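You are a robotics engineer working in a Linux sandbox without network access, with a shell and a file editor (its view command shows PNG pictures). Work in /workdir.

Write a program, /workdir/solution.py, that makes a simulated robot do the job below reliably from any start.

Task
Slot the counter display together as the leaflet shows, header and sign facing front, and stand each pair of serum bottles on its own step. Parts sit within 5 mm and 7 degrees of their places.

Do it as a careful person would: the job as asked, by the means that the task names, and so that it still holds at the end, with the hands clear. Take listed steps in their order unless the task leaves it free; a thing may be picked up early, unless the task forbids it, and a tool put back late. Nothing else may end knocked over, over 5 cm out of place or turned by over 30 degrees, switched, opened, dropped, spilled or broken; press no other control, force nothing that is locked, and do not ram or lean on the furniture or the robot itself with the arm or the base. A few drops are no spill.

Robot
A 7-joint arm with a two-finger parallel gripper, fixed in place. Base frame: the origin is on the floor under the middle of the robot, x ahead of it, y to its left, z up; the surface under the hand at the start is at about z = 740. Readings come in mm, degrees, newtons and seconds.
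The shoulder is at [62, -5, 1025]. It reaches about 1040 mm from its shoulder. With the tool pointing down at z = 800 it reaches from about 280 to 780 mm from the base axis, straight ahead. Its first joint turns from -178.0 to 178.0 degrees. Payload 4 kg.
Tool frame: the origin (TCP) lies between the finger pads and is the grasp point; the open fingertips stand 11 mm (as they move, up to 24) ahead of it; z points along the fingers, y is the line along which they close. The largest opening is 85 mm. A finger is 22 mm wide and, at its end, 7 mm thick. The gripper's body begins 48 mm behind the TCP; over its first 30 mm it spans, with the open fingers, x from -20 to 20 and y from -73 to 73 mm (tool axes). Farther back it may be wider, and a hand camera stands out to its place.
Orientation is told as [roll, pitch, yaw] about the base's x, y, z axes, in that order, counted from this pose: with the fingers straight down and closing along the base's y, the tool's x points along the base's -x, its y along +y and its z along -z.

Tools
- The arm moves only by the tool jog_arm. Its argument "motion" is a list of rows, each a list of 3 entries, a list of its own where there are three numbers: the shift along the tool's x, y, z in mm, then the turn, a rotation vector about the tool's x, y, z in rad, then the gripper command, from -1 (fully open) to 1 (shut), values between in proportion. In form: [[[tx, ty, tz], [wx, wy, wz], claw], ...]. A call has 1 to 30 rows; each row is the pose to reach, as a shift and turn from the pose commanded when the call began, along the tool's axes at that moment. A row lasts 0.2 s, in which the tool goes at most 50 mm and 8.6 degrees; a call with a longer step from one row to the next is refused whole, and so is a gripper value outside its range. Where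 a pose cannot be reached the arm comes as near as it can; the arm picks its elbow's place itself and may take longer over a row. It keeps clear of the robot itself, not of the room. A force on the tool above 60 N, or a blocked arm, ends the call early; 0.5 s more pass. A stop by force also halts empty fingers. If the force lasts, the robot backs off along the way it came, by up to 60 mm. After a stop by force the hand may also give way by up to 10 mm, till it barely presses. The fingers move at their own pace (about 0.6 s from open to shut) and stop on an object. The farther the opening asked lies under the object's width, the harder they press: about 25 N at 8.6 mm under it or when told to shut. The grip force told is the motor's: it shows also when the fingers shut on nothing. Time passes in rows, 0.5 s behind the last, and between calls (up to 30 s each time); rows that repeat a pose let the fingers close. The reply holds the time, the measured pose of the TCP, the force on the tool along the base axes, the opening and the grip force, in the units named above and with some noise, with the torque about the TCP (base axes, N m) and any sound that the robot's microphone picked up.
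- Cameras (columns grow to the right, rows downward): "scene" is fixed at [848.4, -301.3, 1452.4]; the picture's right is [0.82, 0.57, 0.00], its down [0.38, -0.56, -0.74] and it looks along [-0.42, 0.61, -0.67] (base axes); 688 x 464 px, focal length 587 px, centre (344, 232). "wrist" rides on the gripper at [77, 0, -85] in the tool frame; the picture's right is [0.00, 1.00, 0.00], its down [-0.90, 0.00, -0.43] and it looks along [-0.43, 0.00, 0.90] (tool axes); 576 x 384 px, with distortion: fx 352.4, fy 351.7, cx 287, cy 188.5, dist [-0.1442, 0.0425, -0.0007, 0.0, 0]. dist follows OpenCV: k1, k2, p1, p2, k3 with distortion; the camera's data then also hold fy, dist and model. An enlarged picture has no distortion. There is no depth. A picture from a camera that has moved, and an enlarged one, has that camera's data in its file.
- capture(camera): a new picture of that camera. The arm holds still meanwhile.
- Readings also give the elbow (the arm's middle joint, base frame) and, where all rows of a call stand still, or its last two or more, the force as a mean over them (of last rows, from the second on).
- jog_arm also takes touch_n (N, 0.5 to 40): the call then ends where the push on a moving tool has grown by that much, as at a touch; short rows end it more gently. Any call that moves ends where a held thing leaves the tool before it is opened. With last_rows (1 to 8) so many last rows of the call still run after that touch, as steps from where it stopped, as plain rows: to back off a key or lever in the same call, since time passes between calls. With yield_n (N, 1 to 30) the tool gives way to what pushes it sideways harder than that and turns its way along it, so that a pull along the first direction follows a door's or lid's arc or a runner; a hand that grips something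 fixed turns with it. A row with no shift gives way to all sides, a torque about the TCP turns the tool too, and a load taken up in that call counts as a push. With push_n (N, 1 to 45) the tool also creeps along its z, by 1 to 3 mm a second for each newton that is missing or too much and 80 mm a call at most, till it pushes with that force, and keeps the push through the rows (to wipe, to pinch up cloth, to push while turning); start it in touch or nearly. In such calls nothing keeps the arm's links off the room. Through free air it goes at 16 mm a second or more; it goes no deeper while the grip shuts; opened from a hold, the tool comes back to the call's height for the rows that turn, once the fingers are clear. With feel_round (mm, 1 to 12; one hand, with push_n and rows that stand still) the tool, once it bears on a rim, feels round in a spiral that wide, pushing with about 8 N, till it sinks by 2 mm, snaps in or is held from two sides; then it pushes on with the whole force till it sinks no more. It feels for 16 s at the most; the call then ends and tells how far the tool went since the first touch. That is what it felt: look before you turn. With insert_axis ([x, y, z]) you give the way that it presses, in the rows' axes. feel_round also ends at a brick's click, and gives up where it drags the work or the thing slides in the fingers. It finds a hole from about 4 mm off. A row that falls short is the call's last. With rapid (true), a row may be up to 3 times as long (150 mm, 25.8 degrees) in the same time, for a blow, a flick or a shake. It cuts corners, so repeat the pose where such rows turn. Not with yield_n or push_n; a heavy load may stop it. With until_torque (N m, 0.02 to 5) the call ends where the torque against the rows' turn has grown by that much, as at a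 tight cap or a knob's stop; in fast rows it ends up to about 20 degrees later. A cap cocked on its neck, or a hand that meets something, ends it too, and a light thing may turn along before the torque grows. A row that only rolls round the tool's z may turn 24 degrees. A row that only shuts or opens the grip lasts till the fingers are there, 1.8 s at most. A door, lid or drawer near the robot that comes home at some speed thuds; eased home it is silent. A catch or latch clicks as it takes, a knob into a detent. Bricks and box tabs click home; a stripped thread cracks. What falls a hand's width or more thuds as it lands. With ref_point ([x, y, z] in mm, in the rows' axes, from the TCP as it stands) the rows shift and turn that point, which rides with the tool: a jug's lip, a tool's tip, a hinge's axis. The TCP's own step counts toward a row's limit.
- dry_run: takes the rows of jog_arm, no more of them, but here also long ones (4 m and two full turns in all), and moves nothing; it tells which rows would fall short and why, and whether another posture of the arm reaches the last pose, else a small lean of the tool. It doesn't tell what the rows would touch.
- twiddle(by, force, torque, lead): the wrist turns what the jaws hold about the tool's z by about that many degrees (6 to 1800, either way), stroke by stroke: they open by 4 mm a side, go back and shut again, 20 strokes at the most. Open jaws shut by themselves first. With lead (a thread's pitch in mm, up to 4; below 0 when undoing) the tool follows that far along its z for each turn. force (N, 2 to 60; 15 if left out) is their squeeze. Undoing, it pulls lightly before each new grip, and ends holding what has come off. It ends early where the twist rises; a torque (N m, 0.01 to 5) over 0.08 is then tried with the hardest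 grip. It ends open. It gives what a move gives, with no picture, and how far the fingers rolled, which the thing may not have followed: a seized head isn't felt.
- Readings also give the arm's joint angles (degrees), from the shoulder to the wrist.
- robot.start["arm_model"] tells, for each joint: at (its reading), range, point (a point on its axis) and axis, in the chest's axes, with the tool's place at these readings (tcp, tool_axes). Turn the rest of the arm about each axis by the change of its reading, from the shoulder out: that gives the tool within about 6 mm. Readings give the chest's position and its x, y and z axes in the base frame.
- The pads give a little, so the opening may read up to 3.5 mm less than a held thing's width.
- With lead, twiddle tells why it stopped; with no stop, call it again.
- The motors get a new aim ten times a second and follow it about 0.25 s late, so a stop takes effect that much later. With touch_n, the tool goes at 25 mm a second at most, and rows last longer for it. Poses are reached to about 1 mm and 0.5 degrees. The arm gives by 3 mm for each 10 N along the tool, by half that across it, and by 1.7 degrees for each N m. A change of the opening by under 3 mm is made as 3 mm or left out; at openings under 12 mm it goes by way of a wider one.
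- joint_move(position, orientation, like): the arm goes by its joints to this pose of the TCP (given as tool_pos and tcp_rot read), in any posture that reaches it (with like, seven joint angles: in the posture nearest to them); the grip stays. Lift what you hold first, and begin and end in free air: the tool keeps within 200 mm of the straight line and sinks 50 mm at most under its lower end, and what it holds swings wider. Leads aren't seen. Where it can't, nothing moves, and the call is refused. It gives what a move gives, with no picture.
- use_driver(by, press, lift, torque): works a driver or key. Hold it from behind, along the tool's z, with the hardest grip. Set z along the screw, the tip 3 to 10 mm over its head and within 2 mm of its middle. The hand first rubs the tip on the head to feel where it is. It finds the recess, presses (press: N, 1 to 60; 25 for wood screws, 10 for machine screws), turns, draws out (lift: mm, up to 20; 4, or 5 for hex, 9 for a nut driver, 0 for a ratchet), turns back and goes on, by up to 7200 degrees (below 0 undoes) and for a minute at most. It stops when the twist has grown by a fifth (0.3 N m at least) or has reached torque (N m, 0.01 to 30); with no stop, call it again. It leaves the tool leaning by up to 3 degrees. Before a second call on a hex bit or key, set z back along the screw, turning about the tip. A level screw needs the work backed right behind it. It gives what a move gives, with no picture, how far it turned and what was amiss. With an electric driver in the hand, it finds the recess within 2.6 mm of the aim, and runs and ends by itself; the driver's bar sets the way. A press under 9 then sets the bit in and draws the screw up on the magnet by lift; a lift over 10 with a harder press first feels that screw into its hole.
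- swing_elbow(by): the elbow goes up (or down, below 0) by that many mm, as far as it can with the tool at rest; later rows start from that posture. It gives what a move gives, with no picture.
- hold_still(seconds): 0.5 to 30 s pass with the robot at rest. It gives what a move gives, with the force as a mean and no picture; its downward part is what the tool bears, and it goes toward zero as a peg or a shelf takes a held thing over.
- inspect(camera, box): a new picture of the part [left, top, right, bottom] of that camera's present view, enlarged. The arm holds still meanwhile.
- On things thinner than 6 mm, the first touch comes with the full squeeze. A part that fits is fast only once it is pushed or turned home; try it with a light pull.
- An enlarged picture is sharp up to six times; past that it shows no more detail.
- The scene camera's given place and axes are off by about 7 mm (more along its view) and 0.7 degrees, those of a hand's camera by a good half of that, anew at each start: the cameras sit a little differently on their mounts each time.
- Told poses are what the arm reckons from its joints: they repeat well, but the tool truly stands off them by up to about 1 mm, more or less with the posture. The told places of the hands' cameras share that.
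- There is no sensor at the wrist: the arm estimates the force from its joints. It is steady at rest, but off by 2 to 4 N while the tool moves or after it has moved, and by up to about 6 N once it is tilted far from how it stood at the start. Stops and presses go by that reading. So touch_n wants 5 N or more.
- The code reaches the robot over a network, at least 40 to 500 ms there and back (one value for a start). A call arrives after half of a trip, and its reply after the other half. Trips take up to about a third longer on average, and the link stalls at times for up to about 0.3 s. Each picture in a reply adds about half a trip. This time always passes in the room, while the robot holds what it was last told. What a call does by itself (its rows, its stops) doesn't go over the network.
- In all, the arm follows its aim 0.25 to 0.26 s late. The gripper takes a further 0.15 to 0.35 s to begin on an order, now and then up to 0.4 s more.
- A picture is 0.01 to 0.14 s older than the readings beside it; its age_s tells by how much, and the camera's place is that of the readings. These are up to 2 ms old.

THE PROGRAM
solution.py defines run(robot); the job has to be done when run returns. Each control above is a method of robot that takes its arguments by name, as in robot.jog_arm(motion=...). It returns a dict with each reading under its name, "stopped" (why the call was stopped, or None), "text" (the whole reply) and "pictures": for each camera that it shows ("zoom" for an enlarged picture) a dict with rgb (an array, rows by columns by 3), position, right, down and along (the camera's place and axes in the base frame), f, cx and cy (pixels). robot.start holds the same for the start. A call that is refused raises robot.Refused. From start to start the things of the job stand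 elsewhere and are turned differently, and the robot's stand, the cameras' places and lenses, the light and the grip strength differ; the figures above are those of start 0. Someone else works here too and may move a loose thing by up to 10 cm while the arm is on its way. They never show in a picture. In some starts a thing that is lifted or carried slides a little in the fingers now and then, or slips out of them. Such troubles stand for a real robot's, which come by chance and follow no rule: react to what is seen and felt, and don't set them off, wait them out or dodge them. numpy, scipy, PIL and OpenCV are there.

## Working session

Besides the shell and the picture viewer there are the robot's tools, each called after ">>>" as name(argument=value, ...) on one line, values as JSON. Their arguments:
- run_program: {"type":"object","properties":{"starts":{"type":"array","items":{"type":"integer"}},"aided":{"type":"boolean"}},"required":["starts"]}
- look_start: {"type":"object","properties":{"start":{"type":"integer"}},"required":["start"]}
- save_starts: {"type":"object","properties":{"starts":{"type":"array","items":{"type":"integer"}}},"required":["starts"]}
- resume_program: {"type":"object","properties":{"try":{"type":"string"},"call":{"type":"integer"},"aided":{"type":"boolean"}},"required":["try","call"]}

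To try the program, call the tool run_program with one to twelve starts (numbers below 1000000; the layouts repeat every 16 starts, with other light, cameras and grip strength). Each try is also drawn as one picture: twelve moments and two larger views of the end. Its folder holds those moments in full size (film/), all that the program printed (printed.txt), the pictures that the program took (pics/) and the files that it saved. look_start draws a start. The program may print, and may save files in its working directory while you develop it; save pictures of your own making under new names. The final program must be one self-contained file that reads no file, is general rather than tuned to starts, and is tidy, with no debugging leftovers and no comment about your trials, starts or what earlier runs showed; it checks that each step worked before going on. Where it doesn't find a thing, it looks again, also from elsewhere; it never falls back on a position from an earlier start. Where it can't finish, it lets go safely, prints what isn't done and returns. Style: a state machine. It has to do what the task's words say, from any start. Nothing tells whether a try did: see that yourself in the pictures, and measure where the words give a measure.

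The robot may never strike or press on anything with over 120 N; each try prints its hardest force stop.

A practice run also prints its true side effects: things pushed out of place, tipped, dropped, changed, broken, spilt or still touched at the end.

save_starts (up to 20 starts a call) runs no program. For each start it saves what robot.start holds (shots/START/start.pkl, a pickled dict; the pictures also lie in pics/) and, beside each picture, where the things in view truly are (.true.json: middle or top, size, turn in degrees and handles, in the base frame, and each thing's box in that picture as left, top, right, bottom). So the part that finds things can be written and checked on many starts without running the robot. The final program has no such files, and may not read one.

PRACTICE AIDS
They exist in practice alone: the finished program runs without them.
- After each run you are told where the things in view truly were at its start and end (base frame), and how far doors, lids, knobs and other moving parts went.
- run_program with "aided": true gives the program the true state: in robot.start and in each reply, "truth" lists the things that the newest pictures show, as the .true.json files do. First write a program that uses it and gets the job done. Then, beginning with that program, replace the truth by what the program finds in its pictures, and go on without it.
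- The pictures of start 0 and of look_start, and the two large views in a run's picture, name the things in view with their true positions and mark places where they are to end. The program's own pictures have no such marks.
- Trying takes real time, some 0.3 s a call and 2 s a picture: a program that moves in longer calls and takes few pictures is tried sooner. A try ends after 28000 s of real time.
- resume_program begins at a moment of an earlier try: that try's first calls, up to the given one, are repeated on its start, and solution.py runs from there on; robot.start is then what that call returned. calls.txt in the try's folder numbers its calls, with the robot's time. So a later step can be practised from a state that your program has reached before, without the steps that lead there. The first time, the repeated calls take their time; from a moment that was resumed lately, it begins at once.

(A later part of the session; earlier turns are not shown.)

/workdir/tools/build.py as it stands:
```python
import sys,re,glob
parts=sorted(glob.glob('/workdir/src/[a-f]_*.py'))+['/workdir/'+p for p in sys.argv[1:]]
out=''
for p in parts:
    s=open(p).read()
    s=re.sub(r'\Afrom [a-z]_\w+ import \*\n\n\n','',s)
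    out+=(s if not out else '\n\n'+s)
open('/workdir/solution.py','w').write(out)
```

```bash
cd /workdir && cat src/c_arm.py src/d_bench.py
```

```text
from b_vision import *


# ------------------------------------------------------------------ the arm

DOWN = np.diag([-1.0, 1.0, -1.0, 1.0])      # the tool's axes at a reading of [0, 0, 0]
ROW_SHIFT, ROW_TURN = 40.0, 7.5             # the longest rows in free air


class Arm:
    """Moves the tool through poses and keeps the latest readings."""

    def __init__(self, robot):
        self.robot, self.reading = robot, robot.start
        self.claw = -1.0
        model = robot.start["arm_model"]
        joints = np.array(model["point"], float)
        self.shoulder = np.r_[joints[0, :2], joints[1, 2]] + robot.start["chest position"]
        self.upper, self.fore = norm(joints[3] - joints[1]), norm(joints[5] - joints[3])
        self.hand_length = norm(model["tcp"] - joints[5])
        self.span = self.upper + self.fore - 7

    @property
    def pose(self):
        T = shift(self.reading["tool_pos"])
        T[:3, :3] = Rotation.from_euler("xyz", self.reading["tcp_rot"], degrees=True).as_matrix()
        return T @ DOWN

    @property
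    def width(self):
        return float(self.reading["width"])

    @property
    def solids(self):
        """The hand, the forearm and the upper arm as they stand."""
        elbow = np.array(self.reading["elbow"], float)
        links = [hand_solids(self.width).at(self.pose)]
        for end in (self.shoulder, self.wrist(self.pose)):
            axis = np.cross(Z, end - elbow)
            link = shift((elbow + end) / 2) @ turn(unit(axis), angle(Z, end - elbow))
            links.append(Solids(link, (55, 55, norm(end - elbow) / 2 + 40), 55))
        return Solids.join(links)

    def wrist(self, T):
        return place(T) - T[:3, 2] * self.hand_length

    def stretch(self, T):
        return norm(self.wrist(T) - self.shoulder)

    def outward(self, point):
        return unit((point - self.shoulder) * [1, 1, 0])

    def roll(self, T):
        """The last joint's angle from 0 to 360; it can't pass from one end to the other."""
        level = np.cross(self.outward(self.wrist(T)), T[:3, 2])
        return heading([T[:3, 1] @ level, T[:3, 0] @ level]) % 360

    def at_ease(self, T):
        """Whether the elbow and the wrist keep well within their ranges at a pose."""
        ray = self.wrist(T) - self.shoulder
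        distance = norm(ray)
        if not 0.42 * self.span < distance <= self.span + 1:
            return False
        inner = np.arccos((distance ** 2 + self.fore ** 2 - self.upper ** 2) / (2 * distance * self.fore))
        forearm = turn(unit(np.cross(Z, ray)), np.degrees(inner))[:3, :3] @ ray
        return 20 < angle(forearm, T[:3, 2]) < 113 and 22 < self.roll(T) < 338

    def lean(self, T, pivot=None, axis=None, slack=0.0):
        """Leans a pose about an axis till it is within reach; returns it and the angle."""
        pivot = place(T) if pivot is None else pivot
        toward = np.cross(self.outward(place(T)), Z)
        axis = toward if axis is None else axis * (1 if axis @ toward > 0 else -1)
        angles = np.arange(0, 70, 0.25)
        turns = Rotation.from_rotvec(angles[:, None] * axis, degrees=True)
        within = norm(turns.apply(self.wrist(T) - pivot) + pivot - self.shoulder, axis=1) <= self.span - slack
        if not within.any():
            return T, np.inf
        return turned_about(pivot, axis, angles[within.argmax()]) @ T, angles[within.argmax()]

    def sweep(self, start, end, corners):
        """Poses by way of corners that turn from start to end without winding the wrist up."""
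        knots = np.array([place(start), *corners, place(end)])
        shares = np.r_[0, np.linspace(0, 1, len(corners)), 1]
        rolls = self.roll(start), self.roll(end)
        turning = max(abs(rolls[1] - rolls[0]) / 7, angle(start[:3, 2], end[:3, 2]) / 5)
        counts = np.maximum(norm(np.diff(knots, axis=0), axis=1) / 15, np.diff(shares) * turning)
        marks = np.r_[0, np.cumsum(counts + 1e-6)]
        poses = []
        for mark in np.linspace(0, marks[-1], int(marks[-1]) + 2)[1:-1]:
            share = np.interp(mark, marks, shares)
            T = shift([np.interp(mark, marks, knot) for knot in knots.T])
            z = unit(start[:3, 2] * (1 - share) + end[:3, 2] * share)
            y = unit(np.cross(self.outward(place(T) - z * self.hand_length), z))
            T[:3, :3] = np.array([np.cross(y, z), y, z]).T
            T = T @ turn(Z, np.interp(share, (0, 1), rolls))
            poses.append(self.lean(T, slack=min(mark, marks[-1] - mark, 6))[0])
        return poses + [end]

    def follow(self, poses, speed=1.0, rest=0, **options):
        """Moves through the poses, each at a share of the full speed; False if the arm was stopped."""
        poses = [self.pose, *poses]
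        changes = np.array([offset(a, b) for a, b in zip(poses, poses[1:])])
        spans = np.maximum(norm(changes[:, :3], axis=1) / ROW_SHIFT, norm(changes[:, 3:], axis=1) / ROW_TURN)
        clock = np.r_[0, np.cumsum(spans / speed + 1e-6)]
        rows = []
        for moment in np.linspace(0, clock[-1], int(clock[-1]) + 2)[1:]:
            k = min(np.searchsorted(clock, moment), len(changes)) - 1
            rows.append(poses[k] @ twist(changes[k] * (moment - clock[k]) / (clock[k + 1] - clock[k])))
        rows += rows[-1:] * rest
        for first in range(0, len(rows), 30):
            steps = [offset(self.pose, T) for T in rows[first:first + 30]]
            motion = [[s[:3].tolist(), np.radians(s[3:]).tolist(), self.claw] for s in steps]
            self.reading = self.robot.jog_arm(motion=motion, **options)
            if self.reading["stopped"]:
                return False
        return True

    def settle(self, T):
        """Takes up what a move fell short of its end."""
        for _ in range(3):
            miss = offset(self.pose, T)
            if norm(miss[:3]) < 0.25 and norm(miss[3:]) < 0.15 or not self.follow([T], 0.3):
                break

    def grip(self, opening):
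        self.claw = float(np.clip(1 - opening / 42.5, -1, 1))
        self.follow([self.pose], rest=3)


class Eyes:
    """Takes pictures with both cameras."""

    def __init__(self, arm):
        self.arm = arm
        self.cameras = {"scene": Camera(), "wrist": Camera(on_hand=True)}
        self.first = {name: self.view(arm.reading["pictures"][name], name) for name in self.cameras}
        for view in self.first.values():
            view.camera.balance(view.brightest(), BRIGHTEST_RGB)
        self.mount = inv(arm.pose) @ self.first["wrist"].told

    def view(self, picture, camera):
        return View(picture, self.cameras[camera], self.arm.solids)

    def look(self, camera):
        return self.view(self.arm.robot.capture(camera=camera)["pictures"][camera], camera)

    def zoom(self, points):
        """An enlarged picture from the scene camera round these points."""
        whole = self.first["scene"]
        size = np.array([whole.width, whole.height])
        at = whole.project(points)
        half = size / 2 * np.clip(((np.ptp(at, axis=0) + 16) / size).max(), 1 / 6, 0.9)
        middle = np.clip((at.min(0) + at.max(0)) / 2, half, size - half)
        box = [int(round(edge)) for edge in (*(middle - half), *(middle + half))]
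        return self.view(self.arm.robot.inspect(camera="scene", box=box)["pictures"]["zoom"], "scene")

    def facing(self, point, attitude, distance):
        """The tool's pose, turned like attitude, from which its camera looks at a point."""
        T = attitude.copy()
        sight = (T @ self.mount @ turn(X, 8))[:3, 2]
        T[:3, 3] = point - sight * distance - T[:3, :3] @ place(self.mount)
        return T
from c_arm import *


# ------------------------------------------------------------------ where things are

BOARD_LEVEL = 748.0
STOCK = {STEP: 3, SIDE: 2, HEADER: 1, SIGN: 1, **{bottle: 2 for bottle in BOTTLES}}
RAILS = {SIDE: (Y, 60), HEADER: (X, 45), SIGN: (X, 25)}     # the way and half length of a rack


@dataclass(eq=False)
class Spot:
    """A pose in which a part can rest, and how it goes in or comes out there."""
    shape: Shape
    pose: np.ndarray
    depth: float        # the lift that frees the part
    mouth: float        # the height over the part's middle about which it may lean
    lean: float         # the most that it may lean meanwhile
    name: str = ""
    on: tuple = ()      # the seats of the parts that carry it


def make_seats():
    """The parts' places in the plinth's frame, in the leaflet's order."""
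    side_z = SIDE_SLOT_FLOOR + 76
    sides = tuple(Spot(SIDE, shift(x, SIDE_Y, side_z), 20, -58, 2, name + " side")
                  for x, name in ((SIDE_X, "right"), (-SIDE_X, "left")))
    steps = [Spot(STEP, shift(0, SIDE_Y + y, side_z + z - 3), 40, 3, 12, name + " step", sides)
             for (y, z), name in zip(TREADS, ("front", "middle", "top"))]
    header = Spot(HEADER, shift(0, SIDE_Y + FORK_Y, side_z + FORK_FLOOR + 32.5), 27, -9, 20, "header", sides)
    bottles = [Spot(bottle, step.pose @ shift(x, 0, RECESS_FLOOR + 34), 6, -31, 2, f"{name} {bottle.name}", (step,))
               for step, bottle in zip(steps[::-1], BOTTLES[::-1])
               for x, name in ((-RECESS_X, "left"), (RECESS_X, "right"))]
    sign = Spot(SIGN, shift(0, SIGN_Y, SIGN_SLOT_FLOOR + 21), 14, -9, 2, "sign")
    return [*sides, *steps, header, *bottles, sign]


SEATS = make_seats()


def nearest_twin(shape, pose, like):
    return min((pose @ twin for twin in shape.twins), key=lambda T: norm(offset(T, like)[3:]))


def misfit(shape, pose, wanted):
    """The shift (along wanted's axes) and the angle between two poses of a part."""
    turned = norm(offset(wanted, nearest_twin(shape, pose, wanted))[3:])
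    return offset(wanted, pose)[:3], angle(pose[:3, 2], wanted[:3, 2]) if shape.round else turned


def convincing(shape, fit):
    """Whether the pictures show the part where the fit has it."""
    return fit.seen > (25 if shape.round else 50) and fit.support > (0.33 if shape.round else 0.45)


def together(fits):
    seen = sum(fit.seen for fit in fits)
    return Fit(fits[0].pose, seen, sum(fit.seen * fit.support for fit in fits) / max(seen, 1))


def grid(frame, xs, ys, spacing):
    return apply(frame, np.mgrid[xs[0]:xs[1]:spacing, ys[0]:ys[1]:spacing, 0:1].reshape(3, -1).T)


class Bench:
    """The plinth, the parts that have been found and the things that they stand on."""

    def __init__(self, plinth_pose):
        self.plinth = Body(PLINTH, plinth_pose)
        self.frame = plinth_pose @ shift(0, 0, -13)     # on the board, where the plinth first stood
        self.parts = []
        self.homes = []                                 # where parts stood at first
        self.racks = Solids()

    @property
    def level(self):
        return place(self.frame)[2]

    @property
    def bodies(self):
        return [self.plinth, *self.parts]

    def solids(self, but=()):
        return Solids.join([self.racks] + [body.solids for body in self.bodies if body not in but])

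    def obstacles(self, but=()):
        """Everything that the hand has to keep off: the parts, the top and the leaflet's stand."""
        top = Solids.box((-900, 900), (-400, 900), (-200, 0))
        stand = Solids.box((-450, 450), (0, 200), (0, 320)).at(shift(0, 135, 0) @ turn(X, -30))
        return Solids.join([self.solids(but), top.at(self.frame), stand.at(self.frame)])

    def seat_pose(self, seat):
        return self.plinth.pose @ seat.pose

    def occupant(self, seat, shifted=4.0, turned=5.5):
        """The part that sits properly in a seat, if any."""
        for part in self.parts:
            if part.shape is seat.shape:
                by, degrees = misfit(part.shape, part.pose, self.seat_pose(seat))
                if norm(by) < shifted and by[2] < 0.7 * shifted and degrees < turned:
                    return part
        return None

    def goal(self, seat):
        """A seat as a spot on the bench, following the parts that carry it."""
        pose = self.seat_pose(seat)
        mouth = apply(pose, Z * seat.mouth)
        drift = np.zeros(3)
        for below in seat.on:
            part, nominal = self.occupant(below, 7, 9), self.seat_pose(below)
            if part:
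                drift += apply(nearest_twin(part.shape, part.pose, nominal) @ inv(nominal), mouth) - mouth
        return replace(seat, pose=shift(drift / max(len(seat.on), 1)) @ pose)

    def mounted(self):
        """The plinth and the parts that stand on it."""
        return [body for body in self.bodies
                if (np.abs(apply(inv(self.plinth.pose), place(body.pose))[:2]) < (100, 111)).all()]

    def missing(self):
        return [shape for shape, count in STOCK.items()
                for _ in range(count - sum(part.shape is shape for part in self.parts))]

    def note_homes(self):
        """Keeps the parts' first places as spots to set them down at, and the racks there."""
        racks = []
        for part in self.parts:
            if part.shape in RAILS:
                way, half = RAILS[part.shape]
                foot = part.pose @ shift(0, 0, part.shape.points[:, 2].min()) @ turn(Z, heading(way))
                racks += [Solids.box((-half, half), ys, (0, 12)).at(foot) for ys in ((-10, -4), (4, 10))]
            if part.shape is SIDE:
                self.homes += [Body(HEADER, part.pose @ shift(0, 0, -23.5) @ turn(Z, way)) for way in (90, -90)]
            self.homes.append(Body(part.shape, part.pose))
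        self.racks = Solids.join(racks)

    def spot_of(self, body):
        """How a part comes out of where it rests."""
        for seat in SEATS:
            if seat.shape is body.shape and norm(place(body.pose) - place(self.seat_pose(seat))) < 25:
                return Spot(body.shape, body.pose, seat.depth, seat.mouth, seat.lean + 2)
        bottom = body.points[:, 2].min() - place(body.pose)[2]
        if body.shape in RAILS and body.pose[2, 2] > 0.9:
            return Spot(body.shape, body.pose, 13, bottom + 8, 9)
        return Spot(body.shape, body.pose, 3, bottom, 22 if body.shape is STEP else 5)

    def free_homes(self, part):
        others = self.obstacles([part])
        return [self.spot_of(home) for home in self.homes if home.shape is part.shape
                and others.clearance(home.points[home.points[:, 2] > self.level + 17]) > 8]

    def follow_up(self, views, extra=(), reaches=(7, 4, *NEAR)):
        """Fits all that is known to new pictures and takes over what they bear out.

        extra holds the Plays of bodies that may have moved farther than the rest.
        Returns each body's Fit.
        """
        special = [play.bodies[0] for play in extra]
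        mounted = self.mounted()
        bodies = self.bodies + [body for body in special if body not in self.bodies]
        plays = [Play(mounted, (6, 6, 1, 0.05, 0.05, 2)), *extra]
        for part in self.parts:
            if part not in special:
                give, tilt = 0.6 if part in mounted else 2.5, 0.8 if part.shape in RAILS else 0.2
                plays.append(Play([part], (give, give, 0.4, tilt, tilt, 0 if part.shape.round else give / 2)))
        fixed = {view.camera: (1, 1, 1, 0.08, 0.08, 0.08) for view in views if not view.camera.on_hand}
        mounts = {camera: camera.correction for camera in fixed}
        fits = dict(zip(bodies, refine(bodies, views, plays, reaches, self.racks, fixed)))
        for camera, mount in mounts.items():
            camera.correction = mount
        stands = convincing(PLINTH, together([fits[body] for body in mounted]))
        for body, fit in fits.items():
            if stands if body in mounted and body not in special else convincing(body.shape, fit):
                body.pose = fit.pose
        fits[self.plinth] = together([fits[body] for body in mounted])
        return fits

    def relocate(self, views):
        """Looks for the plinth round where it was, and moves what stands on it along."""
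        mounted, best = self.mounted(), None
        spots = grid(self.plinth.pose @ shift(0, 0, -13), (-130, 130), (-130, 130), 8)
        for seed in search(PLINTH, views, spots, seeds=4):
            for facing in (UPRIGHT, HALF_TURN):
                move = seed.pose @ facing @ inv(self.plinth.pose)
                moved = [Body(body.shape, move @ body.pose) for body in mounted]
                fits = refine(moved, views, [Play(moved, RESTING)], FAR)
                if best is None or together(fits).merit > together(best).merit:
                    best = fits
        if best and convincing(PLINTH, together(best)):
            adopt(mounted, best)
            return True
        return False

    def recount(self, views):
        """Checks every part against the pictures and looks for the missing; True if all are found."""
        if not convincing(PLINTH, self.follow_up(views)[self.plinth]):
            self.relocate(views)
        for shape in dict.fromkeys(self.missing()):
            self.find(shape, views, True)
        fits = self.follow_up(views, reaches=NEAR)
        gone = [part for part in self.parts if fits[part].seen > 150 and not convincing(part.shape, fits[part])]
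        self.parts = [part for part in self.parts if part not in gone]
        for shape in dict.fromkeys(part.shape for part in gone):
            self.find(shape, views, True)
        return not self.missing()

    def find(self, shape, views, anyhow):
        """Looks for the missing parts of a shape; anyhow includes those that lie or lean."""
        fine = shape.round or shape is SIGN
        spots = grid(self.frame, (-520, 520), (-260, 150), 5 if fine else 7)
        if anyhow:
            spots = np.r_[spots, grid(self.plinth.pose @ shift(0, 0, 13), (-100, 100), (-111, 111), 6)]
        fits = search(shape, views, spots, shape.rests if anyhow else (UPRIGHT,), self.solids(), anyhow, 3 + STOCK[shape])
        if anyhow:
            fits += [fit_one(shape, self.seat_pose(seat), views, (3,) * 6, self.solids())
                     for seat in SEATS if seat.shape is shape]
        for fit in sorted(fits, key=lambda fit: -fit.merit):
            if shape in self.missing():
                fit = fit_one(shape, fit.pose, views, (2,) * 6 if anyhow else RESTING, self.solids(), NEAR[1:])
                if convincing(shape, fit) and self.solids().clearance(apply(fit.pose, shape.points)) > -2.5:
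                    self.parts.append(Body(shape, fit.pose))


def adopt(bodies, fits):
    for body, fit in zip(bodies, fits):
        body.pose = fit.pose


def balance_on_plinth(views, plinth_pose):
    """Takes a camera's colour cast from the plinth's bare top."""
    patch = grid(plinth_pose @ shift(0, 0, 13), (-55, 56), (-80, 100), 10)
    pixels = []
    for view in views:
        at = view.project(patch)
        pixels.append(view.rgb(at)[view.holds(at, 2) & ~view.hand.hide(view.eye, patch, 5)] / view.camera.gains)
    if sum(map(len, pixels)) > 30:
        views[0].camera.balance(np.concatenate(pixels), PLINTH_RGB)


def find_plinth(view):
    """The plinth's rough pose from one picture, or None."""
    fits = search(PLINTH, [view], grid(shift(0, 0, BOARD_LEVEL), (-400, 1000), (-1000, 1000), 10), seeds=4)
    fits = [fit_one(PLINTH, fit.pose, [view], (20, 20, 10, 1, 1, 20), reaches=FAR) for fit in fits]
    best = max(fits, key=lambda fit: fit.merit, default=None)
    return best.pose if best and best.seen > 450 and best.support > 0.5 else None


def take_stock(views, rough):
    """Corrects the wrist camera on the plinth and finds the parts; None if it isn't the plinth."""
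    camera, mount = views[0].camera, (4, 4, 6, 0.5, 0.5, 0.5)
    camera.correction = np.eye(4)
    spots = grid(shift(*place(rough)[:2], BOARD_LEVEL), (-120, 120), (-120, 120), 8)
    trials = []
    for seed in search(PLINTH, views, spots, seeds=3):
        for facing in (UPRIGHT, HALF_TURN):
            camera.correction = np.eye(4)
            body = Body(PLINTH, seed.pose @ facing)
            plays = [Play([body], (20, 20, 3, 0, 0, 20))]
            trials.append((refine([body], views, plays, FAR, cameras={camera: mount})[0], camera.correction))
    fit, camera.correction = max(trials, key=lambda trial: trial[0].merit, default=(None, np.eye(4)))
    if fit is None or fit.support < 0.55:
        return None
    balance_on_plinth(views, fit.pose)
    bench = Bench(fit.pose)
    for shape in STOCK:
        bench.find(shape, views, False)
    bodies = bench.bodies
    plays = [Play([body], (5, 5, 0.2, 0, 0, 5)) for body in bodies] + [Play(bodies, (0, 0, 3, 0, 0, 0))]
    adopt(bodies, refine(bodies, views, plays, NEAR, cameras={camera: mount}))
    bench.frame = bench.plinth.pose @ shift(0, 0, -13)
    bench.note_homes()
    return bench


def correct_scene_camera(bench, views):
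    """Lines the scene camera up with the things whose poses the wrist camera has measured."""
    camera = views[0].camera
    trials = []
    for tilt in [(0, 0), (0.7, 0.7), (0.7, -0.7), (-0.7, 0.7), (-0.7, -0.7)]:
        camera.correction = turn([*tilt, 0])
        fits = refine(bench.bodies, views, [], (20, 14, *FAR), bench.racks, {camera: (7, 7, 10, 0.8, 0.8, 0.8)})
        trials.append((sum(fit.merit for fit in fits), camera.correction))
    camera.correction = max(trials, key=lambda trial: trial[0])[1]
    balance_on_plinth(views, bench.plinth.pose)
```

```bash
cd /workdir && cat src/e_plan.py tools/devhook.py
```

```text
from d_bench import *


# ------------------------------------------------------------------ grasps and routes

MARGIN = 25.0       # the room that the hand and its load keep on their way
STAND_OFF = 50.0    # how far back the hand stops to look before it grasps
HOVER = 12.0        # how far over its place a part is held for the last look


@dataclass(eq=False)
class Grasp:
    pose: np.ndarray    # the tool in the part's frame
    width: float        # what it holds
    opening: float      # how wide the fingers come in
    cost: float

    @property
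    def release(self):
        return min(self.opening, self.width + 11)


def pinches(tips, closing, way, tilts, width, opening, cost=0.0):
    """Grasps that put the pads' ends at a point, tilted about the line along which they close."""
    attitude = np.eye(4)
    attitude[:3, :3] = np.array([np.cross(closing, way), closing, way]).T
    return [Grasp(shift(tips) @ attitude @ turn(Y, tilt) @ flip @ shift(0, 0, -tip_reach(width)),
                  width, opening, cost + 0.03 * abs(tilt) + 0.001 * tilt ** 2)
            for tilt in tilts for flip in (UPRIGHT, HALF_TURN)]


def make_grasps():
    tilts = range(-45, 46, 5)
    grasps = {SIDE: pinches((0, 36, 4), X, -Z, range(-20, 21, 4), 6, 30), STEP: [], HEADER: [],
              SIGN: pinches((0, 0, 4), Y, -Z, (0, 10, -10, 20, -20), 4, 16)}
    for x in (0, 25, -25, 50, -50):
        grasps[STEP] += pinches((x, 0, -6.5), Y, -Z, tilts[1::2] if x else (0, 10, -10), 44, 62, 0.02 * abs(x))
    for x in range(-60, 61, 15):
        grasps[HEADER] += pinches((x, 0, header_top(x) - 50), Y, -Z, tilts, 6, 34, 0.01 * abs(x))
    upright = pinches((0, 0, 3), Y, -Z, (0, 5, -5, 10, -10, 20, -20), 26, 44)
    grasps.update({bottle: upright for bottle in BOTTLES})
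    return grasps


GRASPS = make_grasps()


@lru_cache(maxsize=None)
def hand_points(opening):
    return hand_solids(opening).surface(9)


@dataclass
class Plan:
    part: Body
    grasp: Grasp
    source: Spot        # where the part rests, as the twin pose that the grasp refers to
    target: Spot        # where it is to go, likewise
    cost: float


class Planner:
    """Chooses grasps and collision-free ways within the arm's reach."""

    def __init__(self, arm):
        self.arm = arm

    def held_over(self, spot, grasp, height):
        """The tool's pose with the part lifted out of a spot, leaning as the reach demands; and the lean."""
        T = shift(Z * height) @ spot.pose @ grasp.pose
        across = unit(T[:3, 1] * [1, 1, 0])
        facing = across @ self.arm.outward(place(T))
        pivot = place(spot.pose) + Z * spot.mouth - across * np.sign(facing) * (grasp.width / 2 - 3)
        return self.arm.lean(T, pivot, np.cross(Z, across) if abs(facing) > 0.6 else None)

    def before(self, T):
        """The pose from which the hand goes straight in to T."""
        return self.arm.lean(T @ shift(0, 0, -STAND_OFF), apply(T, (0, 0, 10)))[0]

    def access(self, spot, grasp, opening, obstacles):
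        """The cheapest way to hold a part in a spot with this grasp: (cost, twin spot)."""
        options = []
        for twin in spot.shape.twins:
            way = replace(spot, pose=spot.pose @ twin)
            T = way.pose @ grasp.pose
            if T[2, 2] < -0.4 and abs(T[2, 1]) < 0.45:
                top, lean = self.held_over(way, grasp, spot.depth)
                if lean <= spot.lean and self.arm.at_ease(top):
                    options.append((4 * lean / spot.lean + 0.1 * lean + abs(self.arm.roll(T) - 180) / 100, way))
        best = np.inf, None
        for cost, way in sorted(options, key=lambda option: option[0]):
            if cost < best[0]:
                T = self.held_over(way, grasp, 0)[0]
                room = min(obstacles.clearance(apply(pose, hand_points(opening))) for pose in (T, self.before(T)))
                cost += 0.1 * max(9 - room, 0) ** 2
                if room > 0.5 and cost < best[0]:
                    best = cost, way
        return best

    def plan(self, bench, part, seat, held=None):
        """How to bring a part to a seat, if need be by setting it down and taking it anew.

        With no seat, the part is only to be set down. Returns None if there is no way.
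        """
        obstacles = bench.obstacles([part])

        @lru_cache(maxsize=None)
        def access(spot, grasp, picking):
            return self.access(spot, grasp, grasp.opening if picking else grasp.release, obstacles)

        def move(source, target, limit):
            best = None
            for grasp in sorted(GRASPS[part.shape], key=lambda grasp: grasp.cost) if source else [held]:
                if grasp.cost < limit:
                    put, end = access(target, grasp, False)
                    pick, start = access(source, grasp, True) if source and grasp.cost + put < limit else (0, None)
                    if grasp.cost + put + pick < limit:
                        limit = grasp.cost + put + pick
                        best = Plan(part, grasp, start, end, limit)
            return best

        source = None if held else bench.spot_of(part)
        goal = seat and bench.goal(seat)
        best = seat and move(source, goal, np.inf)
        if not best or best.cost > 9:
            for home in bench.free_homes(part):
                limit = best.cost - 2 if best else np.inf
                onward = move(home, goal, limit) if seat else Plan(part, held, home, home, 0)
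                if onward and (held or norm(place(home.pose) - place(part.pose)) > 30):
                    there = move(source, home, 2 * (limit - onward.cost))
                    if there:
                        best = replace(there, cost=there.cost / 2 + onward.cost + 2)
        return best

    def route(self, goal, points, obstacles):
        """Poses to a goal that keep the points (in the tool frame) clear, and the room at each."""
        start = self.arm.pose
        ends = [obstacles.clearance(apply(T, points)) for T in (start, goal)]
        extremes = points[::len(points) // 60]
        low, high = sorted([place(start)[2], place(goal)[2]])
        best = np.inf, None, None
        for rise in (0, 20, 40, 65, 90, 120, 160, 200):
            for inward in (0, 70, 140):
                if rise + inward > best[0]:
                    continue
                corners = [np.r_[place(T)[:2], high + rise] for T in (start, goal)]
                middle = np.mean(corners, 0)
                corners.insert(1, middle - self.arm.outward(middle) * inward)
                poses = self.arm.sweep(start, goal, corners)
                rooms = np.array([obstacles.clearance(apply(T, points)) for T in poses])
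                swung = np.array([[norm((apply(T, extremes) - apply(end, extremes))[:, :2], axis=1).min()
                                   for T in poses] for end in (start, goal)])
                wanted = np.minimum(MARGIN, (np.array(ends)[:, None] - 1 + 0.4 * swung).min(0))
                cost = rise + inward + 25 * max((wanted - rooms).max(), 0)
                cost += 150 * any(not self.arm.at_ease(T) for T in poses[2:])
                if cost < best[0]:
                    best = cost, poses, rooms
        return best[1:]
import pickle as _pk, time as _tm, traceback as _tb
class _Spy:
    def __init__(s,robot,log):
        s.r=robot; s.start=robot.start; s.Refused=robot.Refused; s.rec=[('start',{},s.strip(robot.start))]; s.log=log; s.truth=robot.start.get('truth',[]); s.clock=0; s.big=0
    def strip(s,r): return {**r,'pictures':{k:{a:b for a,b in p.items() if a!='rgb'} for k,p in r.get('pictures',{}).items()}}
    def __getattr__(s,n):
        def f(**k):
            try: r=getattr(s.r,n)(**k)
            except s.Refused as e: s.log('   REFUSED',e); s.rec.append((n,k,None)); raise
            s.rec.append((n,k,s.strip(r))); s.clock=r.get('clock',s.clock)
            if r.get('truth'): s.truth=r['truth']
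            ex=[l for l in r['text'].split('\n') if l.startswith('heard')]
            if r['stopped'] or ex: s.log('   !',str(r['stopped'])[:70],ex,'F',r.get('ft_force'),'w',r.get('width'))
            return r
        return f
def instrument(job,spy,log):
    f1=lambda v:'('+' '.join(f'{x:.1f}' for x in np.ravel(v))+')'
    def terr(b):
        T=[t for t in spy.truth if b.shape.name.split()[-1] in t['name']]
        if not T: return ''
        t=min(T,key=lambda t:norm(t['centre']-place(b.pose))); R=turn(Z,45)[:3,:3]
        return f" err{f1(R@(place(b.pose)-t['centre']))} tilt {angle(b.pose[:3,2],Z):.0f}/{t['tilt']}"
    last={}
    fu=Bench.follow_up
    def follow_up(self,*a,**k):
        last['fits']=fu(self,*a,**k); return last['fits']
    Bench.follow_up=follow_up
    def wrap_(name):
        h=getattr(job,name)
        def g():
            t=_tm.process_time(); n0=len(spy.rec)-1; h0=job.held; nxt=None
            try: nxt=h(); return nxt
            finally:
                x=''; b=job.bench; p=job.plan
                try:
                    fs=lambda q: f" fit {last['fits'][q].seen:.0f}/{last['fits'][q].support:.2f}"
                    if name in('survey','search','review') and b: x='missing '+str([s.name for s in b.missing()])+' '+' '.join(f"{q.shape.name[:4]}{f1(apply(inv(b.frame),place(q.pose)))}t{angle(q.pose[:3,2],Z):.0f}" for q in b.parts if name=='search' and (not any(b.occupant(s) is q for s in SEATS)) and not any(norm(place(q.pose)-place(hm.pose))<4 for hm in b.homes))+terr(b.plinth)
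                    if name=='choose' and nxt is State.APPROACH: x=f"{job.seat.name} cost {p.cost:.1f} to '{p.target.name}' lean {job.planner.held_over(p.source,p.grasp,p.source.depth)[1]} {job.planner.held_over(p.target,p.grasp,p.target.depth)[1]} tilt {angle((p.source.pose@p.grasp.pose)[:3,2],-Z):.0f}"
                    if name=='approach': x=fs(p.part)+terr(p.part)
                    if name=='grasp': x=f'w {job.arm.width}'
                    if name=='aim' and job.held: x=f"slip{f1(offset(inv(h0.pose)@shift(place(h0.pose)),inv(job.held.pose)@shift(place(h0.pose)))[:0])}{f1(offset(np.eye(4),inv(job.held.pose)@h0.pose))}"+fs(p.part)+terr(p.part)+' | base'+fs(b.plinth)+terr(b.plinth)
                    if name=='insert' and job.held: x=f"left {place(job.arm.pose)[2]-place(job.planner.held_over(p.target,job.held,0)[0])[2]:.1f} F{f1(job.arm.reading['ft_force'])} probes {len(job.probes)}"
                    if name=='verify': m=misfit(p.part.shape,p.part.pose,b.seat_pose(job.seat) if p.target.name else p.target.pose); x=f"misfit{f1(m[0])} {m[1]:.1f}"+fs(p.part)+terr(p.part)
                except Exception as e: x='logerr '+repr(e)
                if name not in('carry','release') or nxt is None: log(f"{n0} {spy.clock:.0f}s {name}>{nxt.name.lower() if nxt else 'EXC'} {x}"+(f" cpu{_tm.process_time()-t:.0f}" if _tm.process_time()-t>8 else ''))
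        setattr(job,name,g)
    for s in State:
        if s is not State.STOP: wrap_(s.name.lower())
def run(robot):
    out=open('log.txt','w')
    def log(*a): print(*a,file=out,flush=True)
    spy=_Spy(robot,log)
    try:
        job=Job(spy); instrument(job,spy,log); job.run()
    except Exception: log(_tb.format_exc()); print('crash')
    finally: _pk.dump(spy.rec,open('calls.pkl','wb'))
```

```bash
cd /workdir && cat src/f_job.py
```

```text
from e_plan import *


# ------------------------------------------------------------------ the job

IN_HAND = (3, 0.8, 8, 0.5, 8, 0.5)      # how a part may sit off in the fingers, along the tool's axes
TOUCH = 9.0                             # N
# Where the camera looks (in the plinth's frame) and how the hand is turned: yaw, lean, side tilt.
LOOKOUTS = [((-20, -40), 0, 15, 5), ((-250, -30), 0, 25, 10), ((-190, -20), -90, 35, 0),
            ((0, -40), -90, 10, 0), ((180, -40), -90, 25, 0), ((200, -40), -180, 15, -10),
            ((-40, -40), -180, 20, 0)]
# Where to try a part, round the measured place, when it doesn't go in.
PROBES = [(0, 0), (0, 0), (1.2, 1.2), (-1.2, -1.2), (1.2, -1.2), (-1.2, 1.2), (2.4, 2.4), (-2.4, -2.4)]
MOST_PICKS, MOST_SEARCHES = 6, 14


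class State(Enum):
    SURVEY = auto()     # find the plinth and every part
    CHOOSE = auto()     # take the next empty seat, and a part and a grasp for it
    APPROACH = auto()   # go to the part and look whether it is still there
    GRASP = auto()
    CARRY = auto()
    AIM = auto()        # measure the part in the hand and its place
    INSERT = auto()
    RELEASE = auto()
    VERIFY = auto()
    RECOVER = auto()    # a move was stopped
    SEARCH = auto()     # something isn't where it was thought to be
    REVIEW = auto()     # look the finished display over
    STOP = auto()


class Interrupted(Exception):
    """A move was stopped before its end."""


class Stuck(Exception):
    """The job can't go on."""


class Job:
    def __init__(self, robot):
        self.robot = robot
        self.arm = Arm(robot)
        self.eyes = Eyes(self.arm)
        self.planner = Planner(self.arm)
        self.bench = self.seat = self.plan = None
        self.held = None            # the Grasp of the part in the hand, as last measured
        self.done = {}              # the part in each filled seat
        self.probes = []
        self.counts = Counter()

    def run(self):
        state = State.SURVEY
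        try:
            while state is not State.STOP:
                try:
                    state = getattr(self, state.name.lower())()
                except (Interrupted, self.robot.Refused):
                    self.count("stopped moves", 12)
                    state = State.RECOVER
        except Stuck as reason:
            print("Stopped:", reason)
        self.finish()

    def count(self, what, most):
        self.counts[what] += 1
        if self.counts[what] > most:
            raise Stuck("too many " + what)

    # -------------------------------------------------------------- moving and looking

    def move(self, poses, speed=1.0, **options):
        if not self.arm.follow(poses, speed, **options):
            miss = offset(self.arm.pose, poses[-1])
            if norm(miss[:3]) > 4 or norm(miss[3:]) > 2 or self.held and not self.holding():
                raise Interrupted

    def holding(self):
        return abs(self.arm.width - self.held.width) < max(2.5, 0.15 * self.held.width)

    def travel(self, goal):
        points = hand_points(round(self.arm.width))
        if self.held:
            points = np.r_[points, apply(inv(self.held.pose), self.plan.part.shape.points)]
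        if self.bench:
            obstacles = self.bench.obstacles()
        else:
            obstacles = Solids.box((-1500, 1500), (-1500, 1500), (0, BOARD_LEVEL + 170))
        poses, rooms = self.planner.route(goal, points, obstacles)
        self.move(poses, np.clip(rooms / 35, 0.3, 0.8 if self.held else 1))

    def look_from(self, frame, lookout, distance=420):
        (x, y), yaw, lean, tilt = lookout
        attitude = frame @ turn(X, lean) @ turn(Y, tilt) @ turn(Z, yaw) @ DOWN
        self.travel(self.arm.lean(self.eyes.facing(apply(frame, (x, y, 20)), attitude, distance), slack=10)[0])
        return self.eyes.look("wrist")

    def facing_robot(self, point):
        """A frame on the board at this point whose y leads away from the robot."""
        return shift(*point[:2], BOARD_LEVEL) @ turn(Z, heading(self.arm.outward(point)) - 90)

    def board_zooms(self):
        return [self.eyes.zoom(apply(self.bench.frame, Solids.box(xs, (-200, 120), (0, 100)).surface(400)))
                for xs in ((-400, 60), (-110, 400))]

    def close_views(self, part):
        """A picture from the wrist, and an enlarged one of the part and what it stands on."""
        points = part.points
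        if self.bench.solids([part]).clearance(points) < 50 and part.shape is not STEP:
            points = np.r_[points, place(part.pose) + np.eye(3) * 70, place(part.pose) - np.eye(3) * 70]
        return [self.eyes.look("wrist"), self.eyes.zoom(points)]

    # -------------------------------------------------------------- the states

    def survey(self):
        self.arm.grip(85)
        scene = self.eyes.first["scene"].pose
        middle = place(scene) + scene[:3, 2] * (BOARD_LEVEL - place(scene)[2]) / scene[2, 2]
        for swing in (0, 25, -25, 50, -50):
            frame = self.facing_robot(apply(turned_about(self.arm.shoulder, Z, swing), middle))
            first = self.look_from(frame, ((0, 0), -45, 20, 0), 480)
            first.camera.balance(first.brightest(), BRIGHTEST_RGB)
            rough = find_plinth(first)
            if rough is None:
                rough = find_plinth(self.eyes.look("scene"))
            if rough is None:
                continue
            frame = shift(*place(rough)[:2], BOARD_LEVEL) @ turn(Z, heading(rough[:3, 0]))
            if frame[:3, 1] @ self.arm.outward(place(frame)) < 0:
                frame = frame @ HALF_TURN
            self.bench = take_stock([first] + [self.look_from(frame, lookout) for lookout in LOOKOUTS], rough)
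            if self.bench:
                correct_scene_camera(self.bench, self.board_zooms())
                return State.CHOOSE
        raise Stuck("the plinth wasn't found")

    def choose(self):
        bench = self.bench
        for seat, part in list(self.done.items()):
            laden = any(seat in other.on for other in self.done)
            if part not in bench.parts or not laden and bench.occupant(seat, 5, 7) is not part:
                del self.done[seat]
        for seat in SEATS:
            if seat not in self.done and bench.occupant(seat):
                self.done[seat] = bench.occupant(seat)
        self.seat = next((seat for seat in SEATS if seat not in self.done), None)
        if self.seat is None:
            return State.REVIEW
        parts = [part for part in bench.parts if part.shape is self.seat.shape and part not in self.done.values()]
        in_the_way = [part for part in parts if norm(place(part.pose) - place(bench.seat_pose(self.seat))) < 40]
        parts = in_the_way or sorted(parts, key=lambda part: norm(place(part.pose) - self.arm.shoulder))
        for part in parts:
            self.plan = self.planner.plan(bench, part, self.seat)
            if self.plan:
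                return State.APPROACH
        self.count(f"looks for a way to take the {self.seat.name}", 3)
        return State.SEARCH

    def approach(self):
        plan, part = self.plan, self.plan.part
        self.count(f"tries at the {self.seat.name}", 2 * MOST_PICKS)
        self.arm.grip(plan.grasp.opening)
        self.travel(self.planner.before(self.planner.held_over(plan.source, plan.grasp, 0)[0]))
        before = part.pose
        tilt = 1.5 if part.shape in RAILS else 0.3
        play = Play([part], (5, 5, 0.7, tilt, tilt, 0 if part.shape.round else 4))
        if not convincing(part.shape, self.bench.follow_up([self.eyes.look("wrist")], [play])[part]):
            self.bench.parts.remove(part)
            return State.SEARCH
        if norm(place(part.pose) - place(before)) > 8:
            return State.CHOOSE
        plan.source.pose = part.pose @ inv(before) @ plan.source.pose
        return State.GRASP

    def grasp(self):
        plan, arm = self.plan, self.arm
        self.count(f"grasps of the {self.seat.name}", MOST_PICKS)
        T = self.planner.held_over(plan.source, plan.grasp, 0)[0]
        near = arm.lean(T @ shift(0, 0, -4))[0]
        self.move([self.planner.before(T), between(self.planner.before(T), T, 0.2)], 0.4)
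        arm.follow([near], 0.3, touch_n=2 * TOUCH)
        if norm(place(arm.pose) - place(near)) < 4:
            arm.settle(T)
            arm.grip(0)
            self.held = replace(plan.grasp, cost=0)
            if self.holding():
                self.bench.parts.remove(plan.part)
                self.move(self.column(plan.source, 0, plan.source.depth + 4), 0.15)
                self.probes = list(PROBES)
                return State.CARRY
            self.held = None
            arm.grip(plan.grasp.opening)
        self.move([self.planner.before(arm.pose)], 0.5)
        return State.SEARCH

    def column(self, spot, start, end):
        """Poses that take the held part from one height over a spot to another."""
        heights = np.linspace(start, end, int(abs(end - start) / 4) + 2)[1:]
        return [self.planner.held_over(spot, self.held, height)[0] for height in heights]

    def carry(self):
        target = self.plan.target
        self.travel(self.planner.held_over(target, self.held, target.depth + HOVER)[0])
        return State.AIM

    def aim(self):
        part, tool = self.plan.part, self.arm.pose
        if not self.holding():
            raise Interrupted
        part.pose = tool @ inv(self.held.pose)
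        views = self.close_views(part)
        others = self.bench.solids()
        slips = [shift(0, 0, slide) @ turned_about((0, 0, 12), Y, turned)
                 for slide in (0, 6, 12) for turned in (0, 6, -6, 13, -13)]
        fits = [fit_one(part.shape, tool @ slip @ inv(self.held.pose), views, IN_HAND, others, (5, *NEAR), tool)
                for slip in slips]
        part.pose = max(fits, key=lambda fit: fit.merit).pose
        fits = self.bench.follow_up(views, [Play([part], IN_HAND, tool)])
        self.held = replace(self.held, pose=inv(part.pose) @ tool)
        seat = self.seat if self.plan.target.name else None
        if seat and not convincing(PLINTH, fits[self.bench.plinth]):
            self.count("looks for the plinth", 5)
            self.bench.relocate([self.look_from(self.bench.frame, LOOKOUTS[3]), *self.board_zooms()])
        if seat:
            goal = self.bench.goal(seat)
            self.plan.target = replace(goal, pose=nearest_twin(part.shape, goal.pose, self.plan.target.pose))
        target = self.plan.target
        hover, _ = self.planner.held_over(target, self.held, target.depth + HOVER)
        if self.planner.access(target, self.held, self.held.release, self.bench.obstacles())[1] is None:
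            return self.replan(self.seat)
        if norm(offset(self.arm.pose, hover)[3:]) > 4 or norm((place(hover) - place(self.arm.pose))[:2]) > 8:
            self.count(f"corrections of the {self.seat.name}", 10)
            return State.CARRY
        return State.INSERT

    def replan(self, seat):
        """Finds another way for the part in the hand, to its seat or to a spot to set it down."""
        self.count("changes of plan", 10)
        plan = self.planner.plan(self.bench, self.plan.part, seat, self.held)
        if not plan:
            raise Stuck(f"no way to put the {self.plan.part.shape.name} down")
        self.plan, self.probes = plan, list(PROBES)
        return State.CARRY

    def insert(self):
        arm, target = self.arm, self.plan.target
        spot = replace(target, pose=shift(self.bench.frame[:3, :2] @ self.probes.pop(0)) @ target.pose)
        entry = self.column(spot, spot.depth + HOVER, spot.depth + 3)
        self.move(entry, 0.3)
        arm.settle(entry[-1])
        bottom = place(self.planner.held_over(spot, self.held, 0)[0])[2]
        left = spot.depth + 3
        for _ in range(4):
            through = arm.follow(self.column(spot, left, -2.5), 0.12, touch_n=TOUCH)
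            left, before = place(arm.pose)[2] - bottom, left
            if not self.holding():
                raise Interrupted
            if left < 2.4:
                return State.RELEASE
            if through or before - left < 1:
                break
        self.move(self.column(spot, left, spot.depth + HOVER), 0.25)
        return State.AIM if self.probes else self.replan(None)

    def release(self):
        arm, part = self.arm, self.plan.part
        held, self.held = self.held, None
        part.pose = self.plan.target.pose
        self.bench.parts.append(part)
        arm.grip(held.release)
        self.move([self.planner.before(arm.pose)], 0.4)
        return State.VERIFY

    def verify(self):
        part = self.plan.part
        play = Play([part], (3, 3, 3, 4, 4, 0 if part.shape.round else 2))
        if convincing(part.shape, self.bench.follow_up(self.close_views(part), [play])[part]):
            return State.CHOOSE
        self.bench.parts.remove(part)
        return State.SEARCH

    def recover(self):
        arm = self.arm
        self.arm.follow([arm.pose], rest=2)
        if self.held and not self.holding():
            self.held = None
        arm.follow([arm.lean(shift(0, 0, 30) @ arm.pose)[0]], 0.3, touch_n=2 * TOUCH)
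        if self.bench is None:
            return State.SURVEY
        return State.CARRY if self.held else State.SEARCH

    def search(self):
        self.count("searches", MOST_SEARCHES)
        bench = self.bench
        self.arm.grip(85) if bench.obstacles().clearance(apply(self.arm.pose, hand_points(85))) > 5 else None
        focus = apply(inv(bench.frame), place(self.arm.pose))[:2]
        views = []
        for lookout in sorted(LOOKOUTS, key=lambda lookout: norm(lookout[0] - focus)):
            views.append(self.look_from(bench.frame, lookout))
            if len(views) == 1:
                self.arm.grip(85)
            if len(views) in (3, len(LOOKOUTS)) and bench.recount(views + self.board_zooms()):
                break
        return State.CHOOSE

    def review(self):
        self.arm.grip(30)
        views = [self.look_from(self.bench.frame, LOOKOUTS[k]) for k in (0, 6)]
        self.bench.recount(views + [self.eyes.zoom(np.concatenate([body.points for body in self.bench.mounted()]))])
        if all(self.bench.occupant(seat, 5, 7) for seat in SEATS):
            return State.STOP
        self.count("reviews", 3)
        return State.CHOOSE

    def finish(self):
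        """Sets down what the hand still holds, takes the hand clear and tells what isn't done."""
        arm = self.arm
        try:
            if self.held and self.holding():
                arm.follow([arm.lean(shift(0, 0, -300) @ arm.pose)[0]], 0.3, touch_n=TOUCH)
                arm.grip(self.held.release)
                arm.follow([self.planner.before(arm.pose)], 0.4)
            self.held = None
            if self.bench and place(arm.pose)[2] < self.bench.level + 260:
                self.look_from(self.bench.frame, LOOKOUTS[3])
        except (Interrupted, self.robot.Refused):
            print("The hand couldn't be taken clear.")
        undone = [seat.name for seat in SEATS if not (self.bench and self.bench.occupant(seat, 5, 7))]
        print("Not done: " + ", ".join(undone) if undone else "The display stands complete.")


def run(robot):
    Job(robot).run()
```

```bash
cd /workdir && python tools/build.py tools/devhook.py && python -c "import solution" && ls runs | tail -3
```

```text
011_start36
011_start38
011_start41
```

>>> run_program(starts=[0], aided=true)

```text
start 0: the program ran to its end; ended at 690 s after 409 calls; force stops 0; side effects: none; picture: runs/012_start0/film.png
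truly, at the start (base frame, mm): display side middle [313.0, 397.0, 824.0], turned -45.0 degrees; display side middle [270.0, 440.0, 824.0], turned -45.0 degrees; display step middle [712.0, 217.0, 763.0], turned -45.0 degrees; serum bottle middle [429.0, 168.0, 782.0], turned -20.0 degrees; serum bottle middle [313.0, 301.0, 782.0], turned -23.0 degrees; display step middle [655.0, 161.0, 763.0], turned -45.0 degrees; serum bottle middle [511.0, 86.0, 782.0], turned 30.0 degrees; serum bottle middle [400.0, 219.0, 782.0], turned -45.0 degrees; display step middle [599.0, 104.0, 763.0], turned -45.0 degrees; serum bottle middle [346.0, 250.0, 782.0], turned -70.0 degrees; serum bottle middle [470.0, 127.0, 782.0], turned 5.0 degrees; display header middle [362.0, 574.0, 800.0], turned -45.0 degrees; display sign middle [206.0, 511.0, 769.0], turned -45.0 degrees; display plinth middle [486.0, 345.0, 761.0], turned -45.0 degrees; display work board middle [458.0, 316.0, 750.0], turned -45.0 degrees
truly, at the end (base frame, mm): display side middle [543.0, 303.0, 830.0], turned -45.0 degrees; display side middle [445.0, 403.0, 830.0], turned -45.0 degrees; display step middle [526.0, 385.0, 867.0], turned -45.0 degrees; serum bottle middle [428.0, 333.0, 850.0], turned 6.0 degrees; serum bottle middle [473.0, 288.0, 850.0], turned -43.0 degrees; display step middle [487.0, 347.0, 837.0], turned -45.0 degrees; serum bottle middle [510.0, 325.0, 880.0], turned 41.0 degrees; serum bottle middle [465.0, 369.0, 880.0], turned -32.0 degrees; display step middle [450.0, 310.0, 807.0], turned -45.0 degrees; serum bottle middle [503.0, 408.0, 910.0], turned -69.0 degrees; serum bottle middle [548.0, 362.0, 910.0], turned 34.0 degrees; display header middle [550.0, 409.0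, 912.0], turned -45.0 degrees; display sign middle [417.0, 277.0, 781.0], turned -45.0 degrees; display work board middle [458.0, 317.0, 750.0], turned -45.0 degrees; display plinth middle [487.0, 346.0, 761.0], turned -45.0 degrees
The display stands complete.
```

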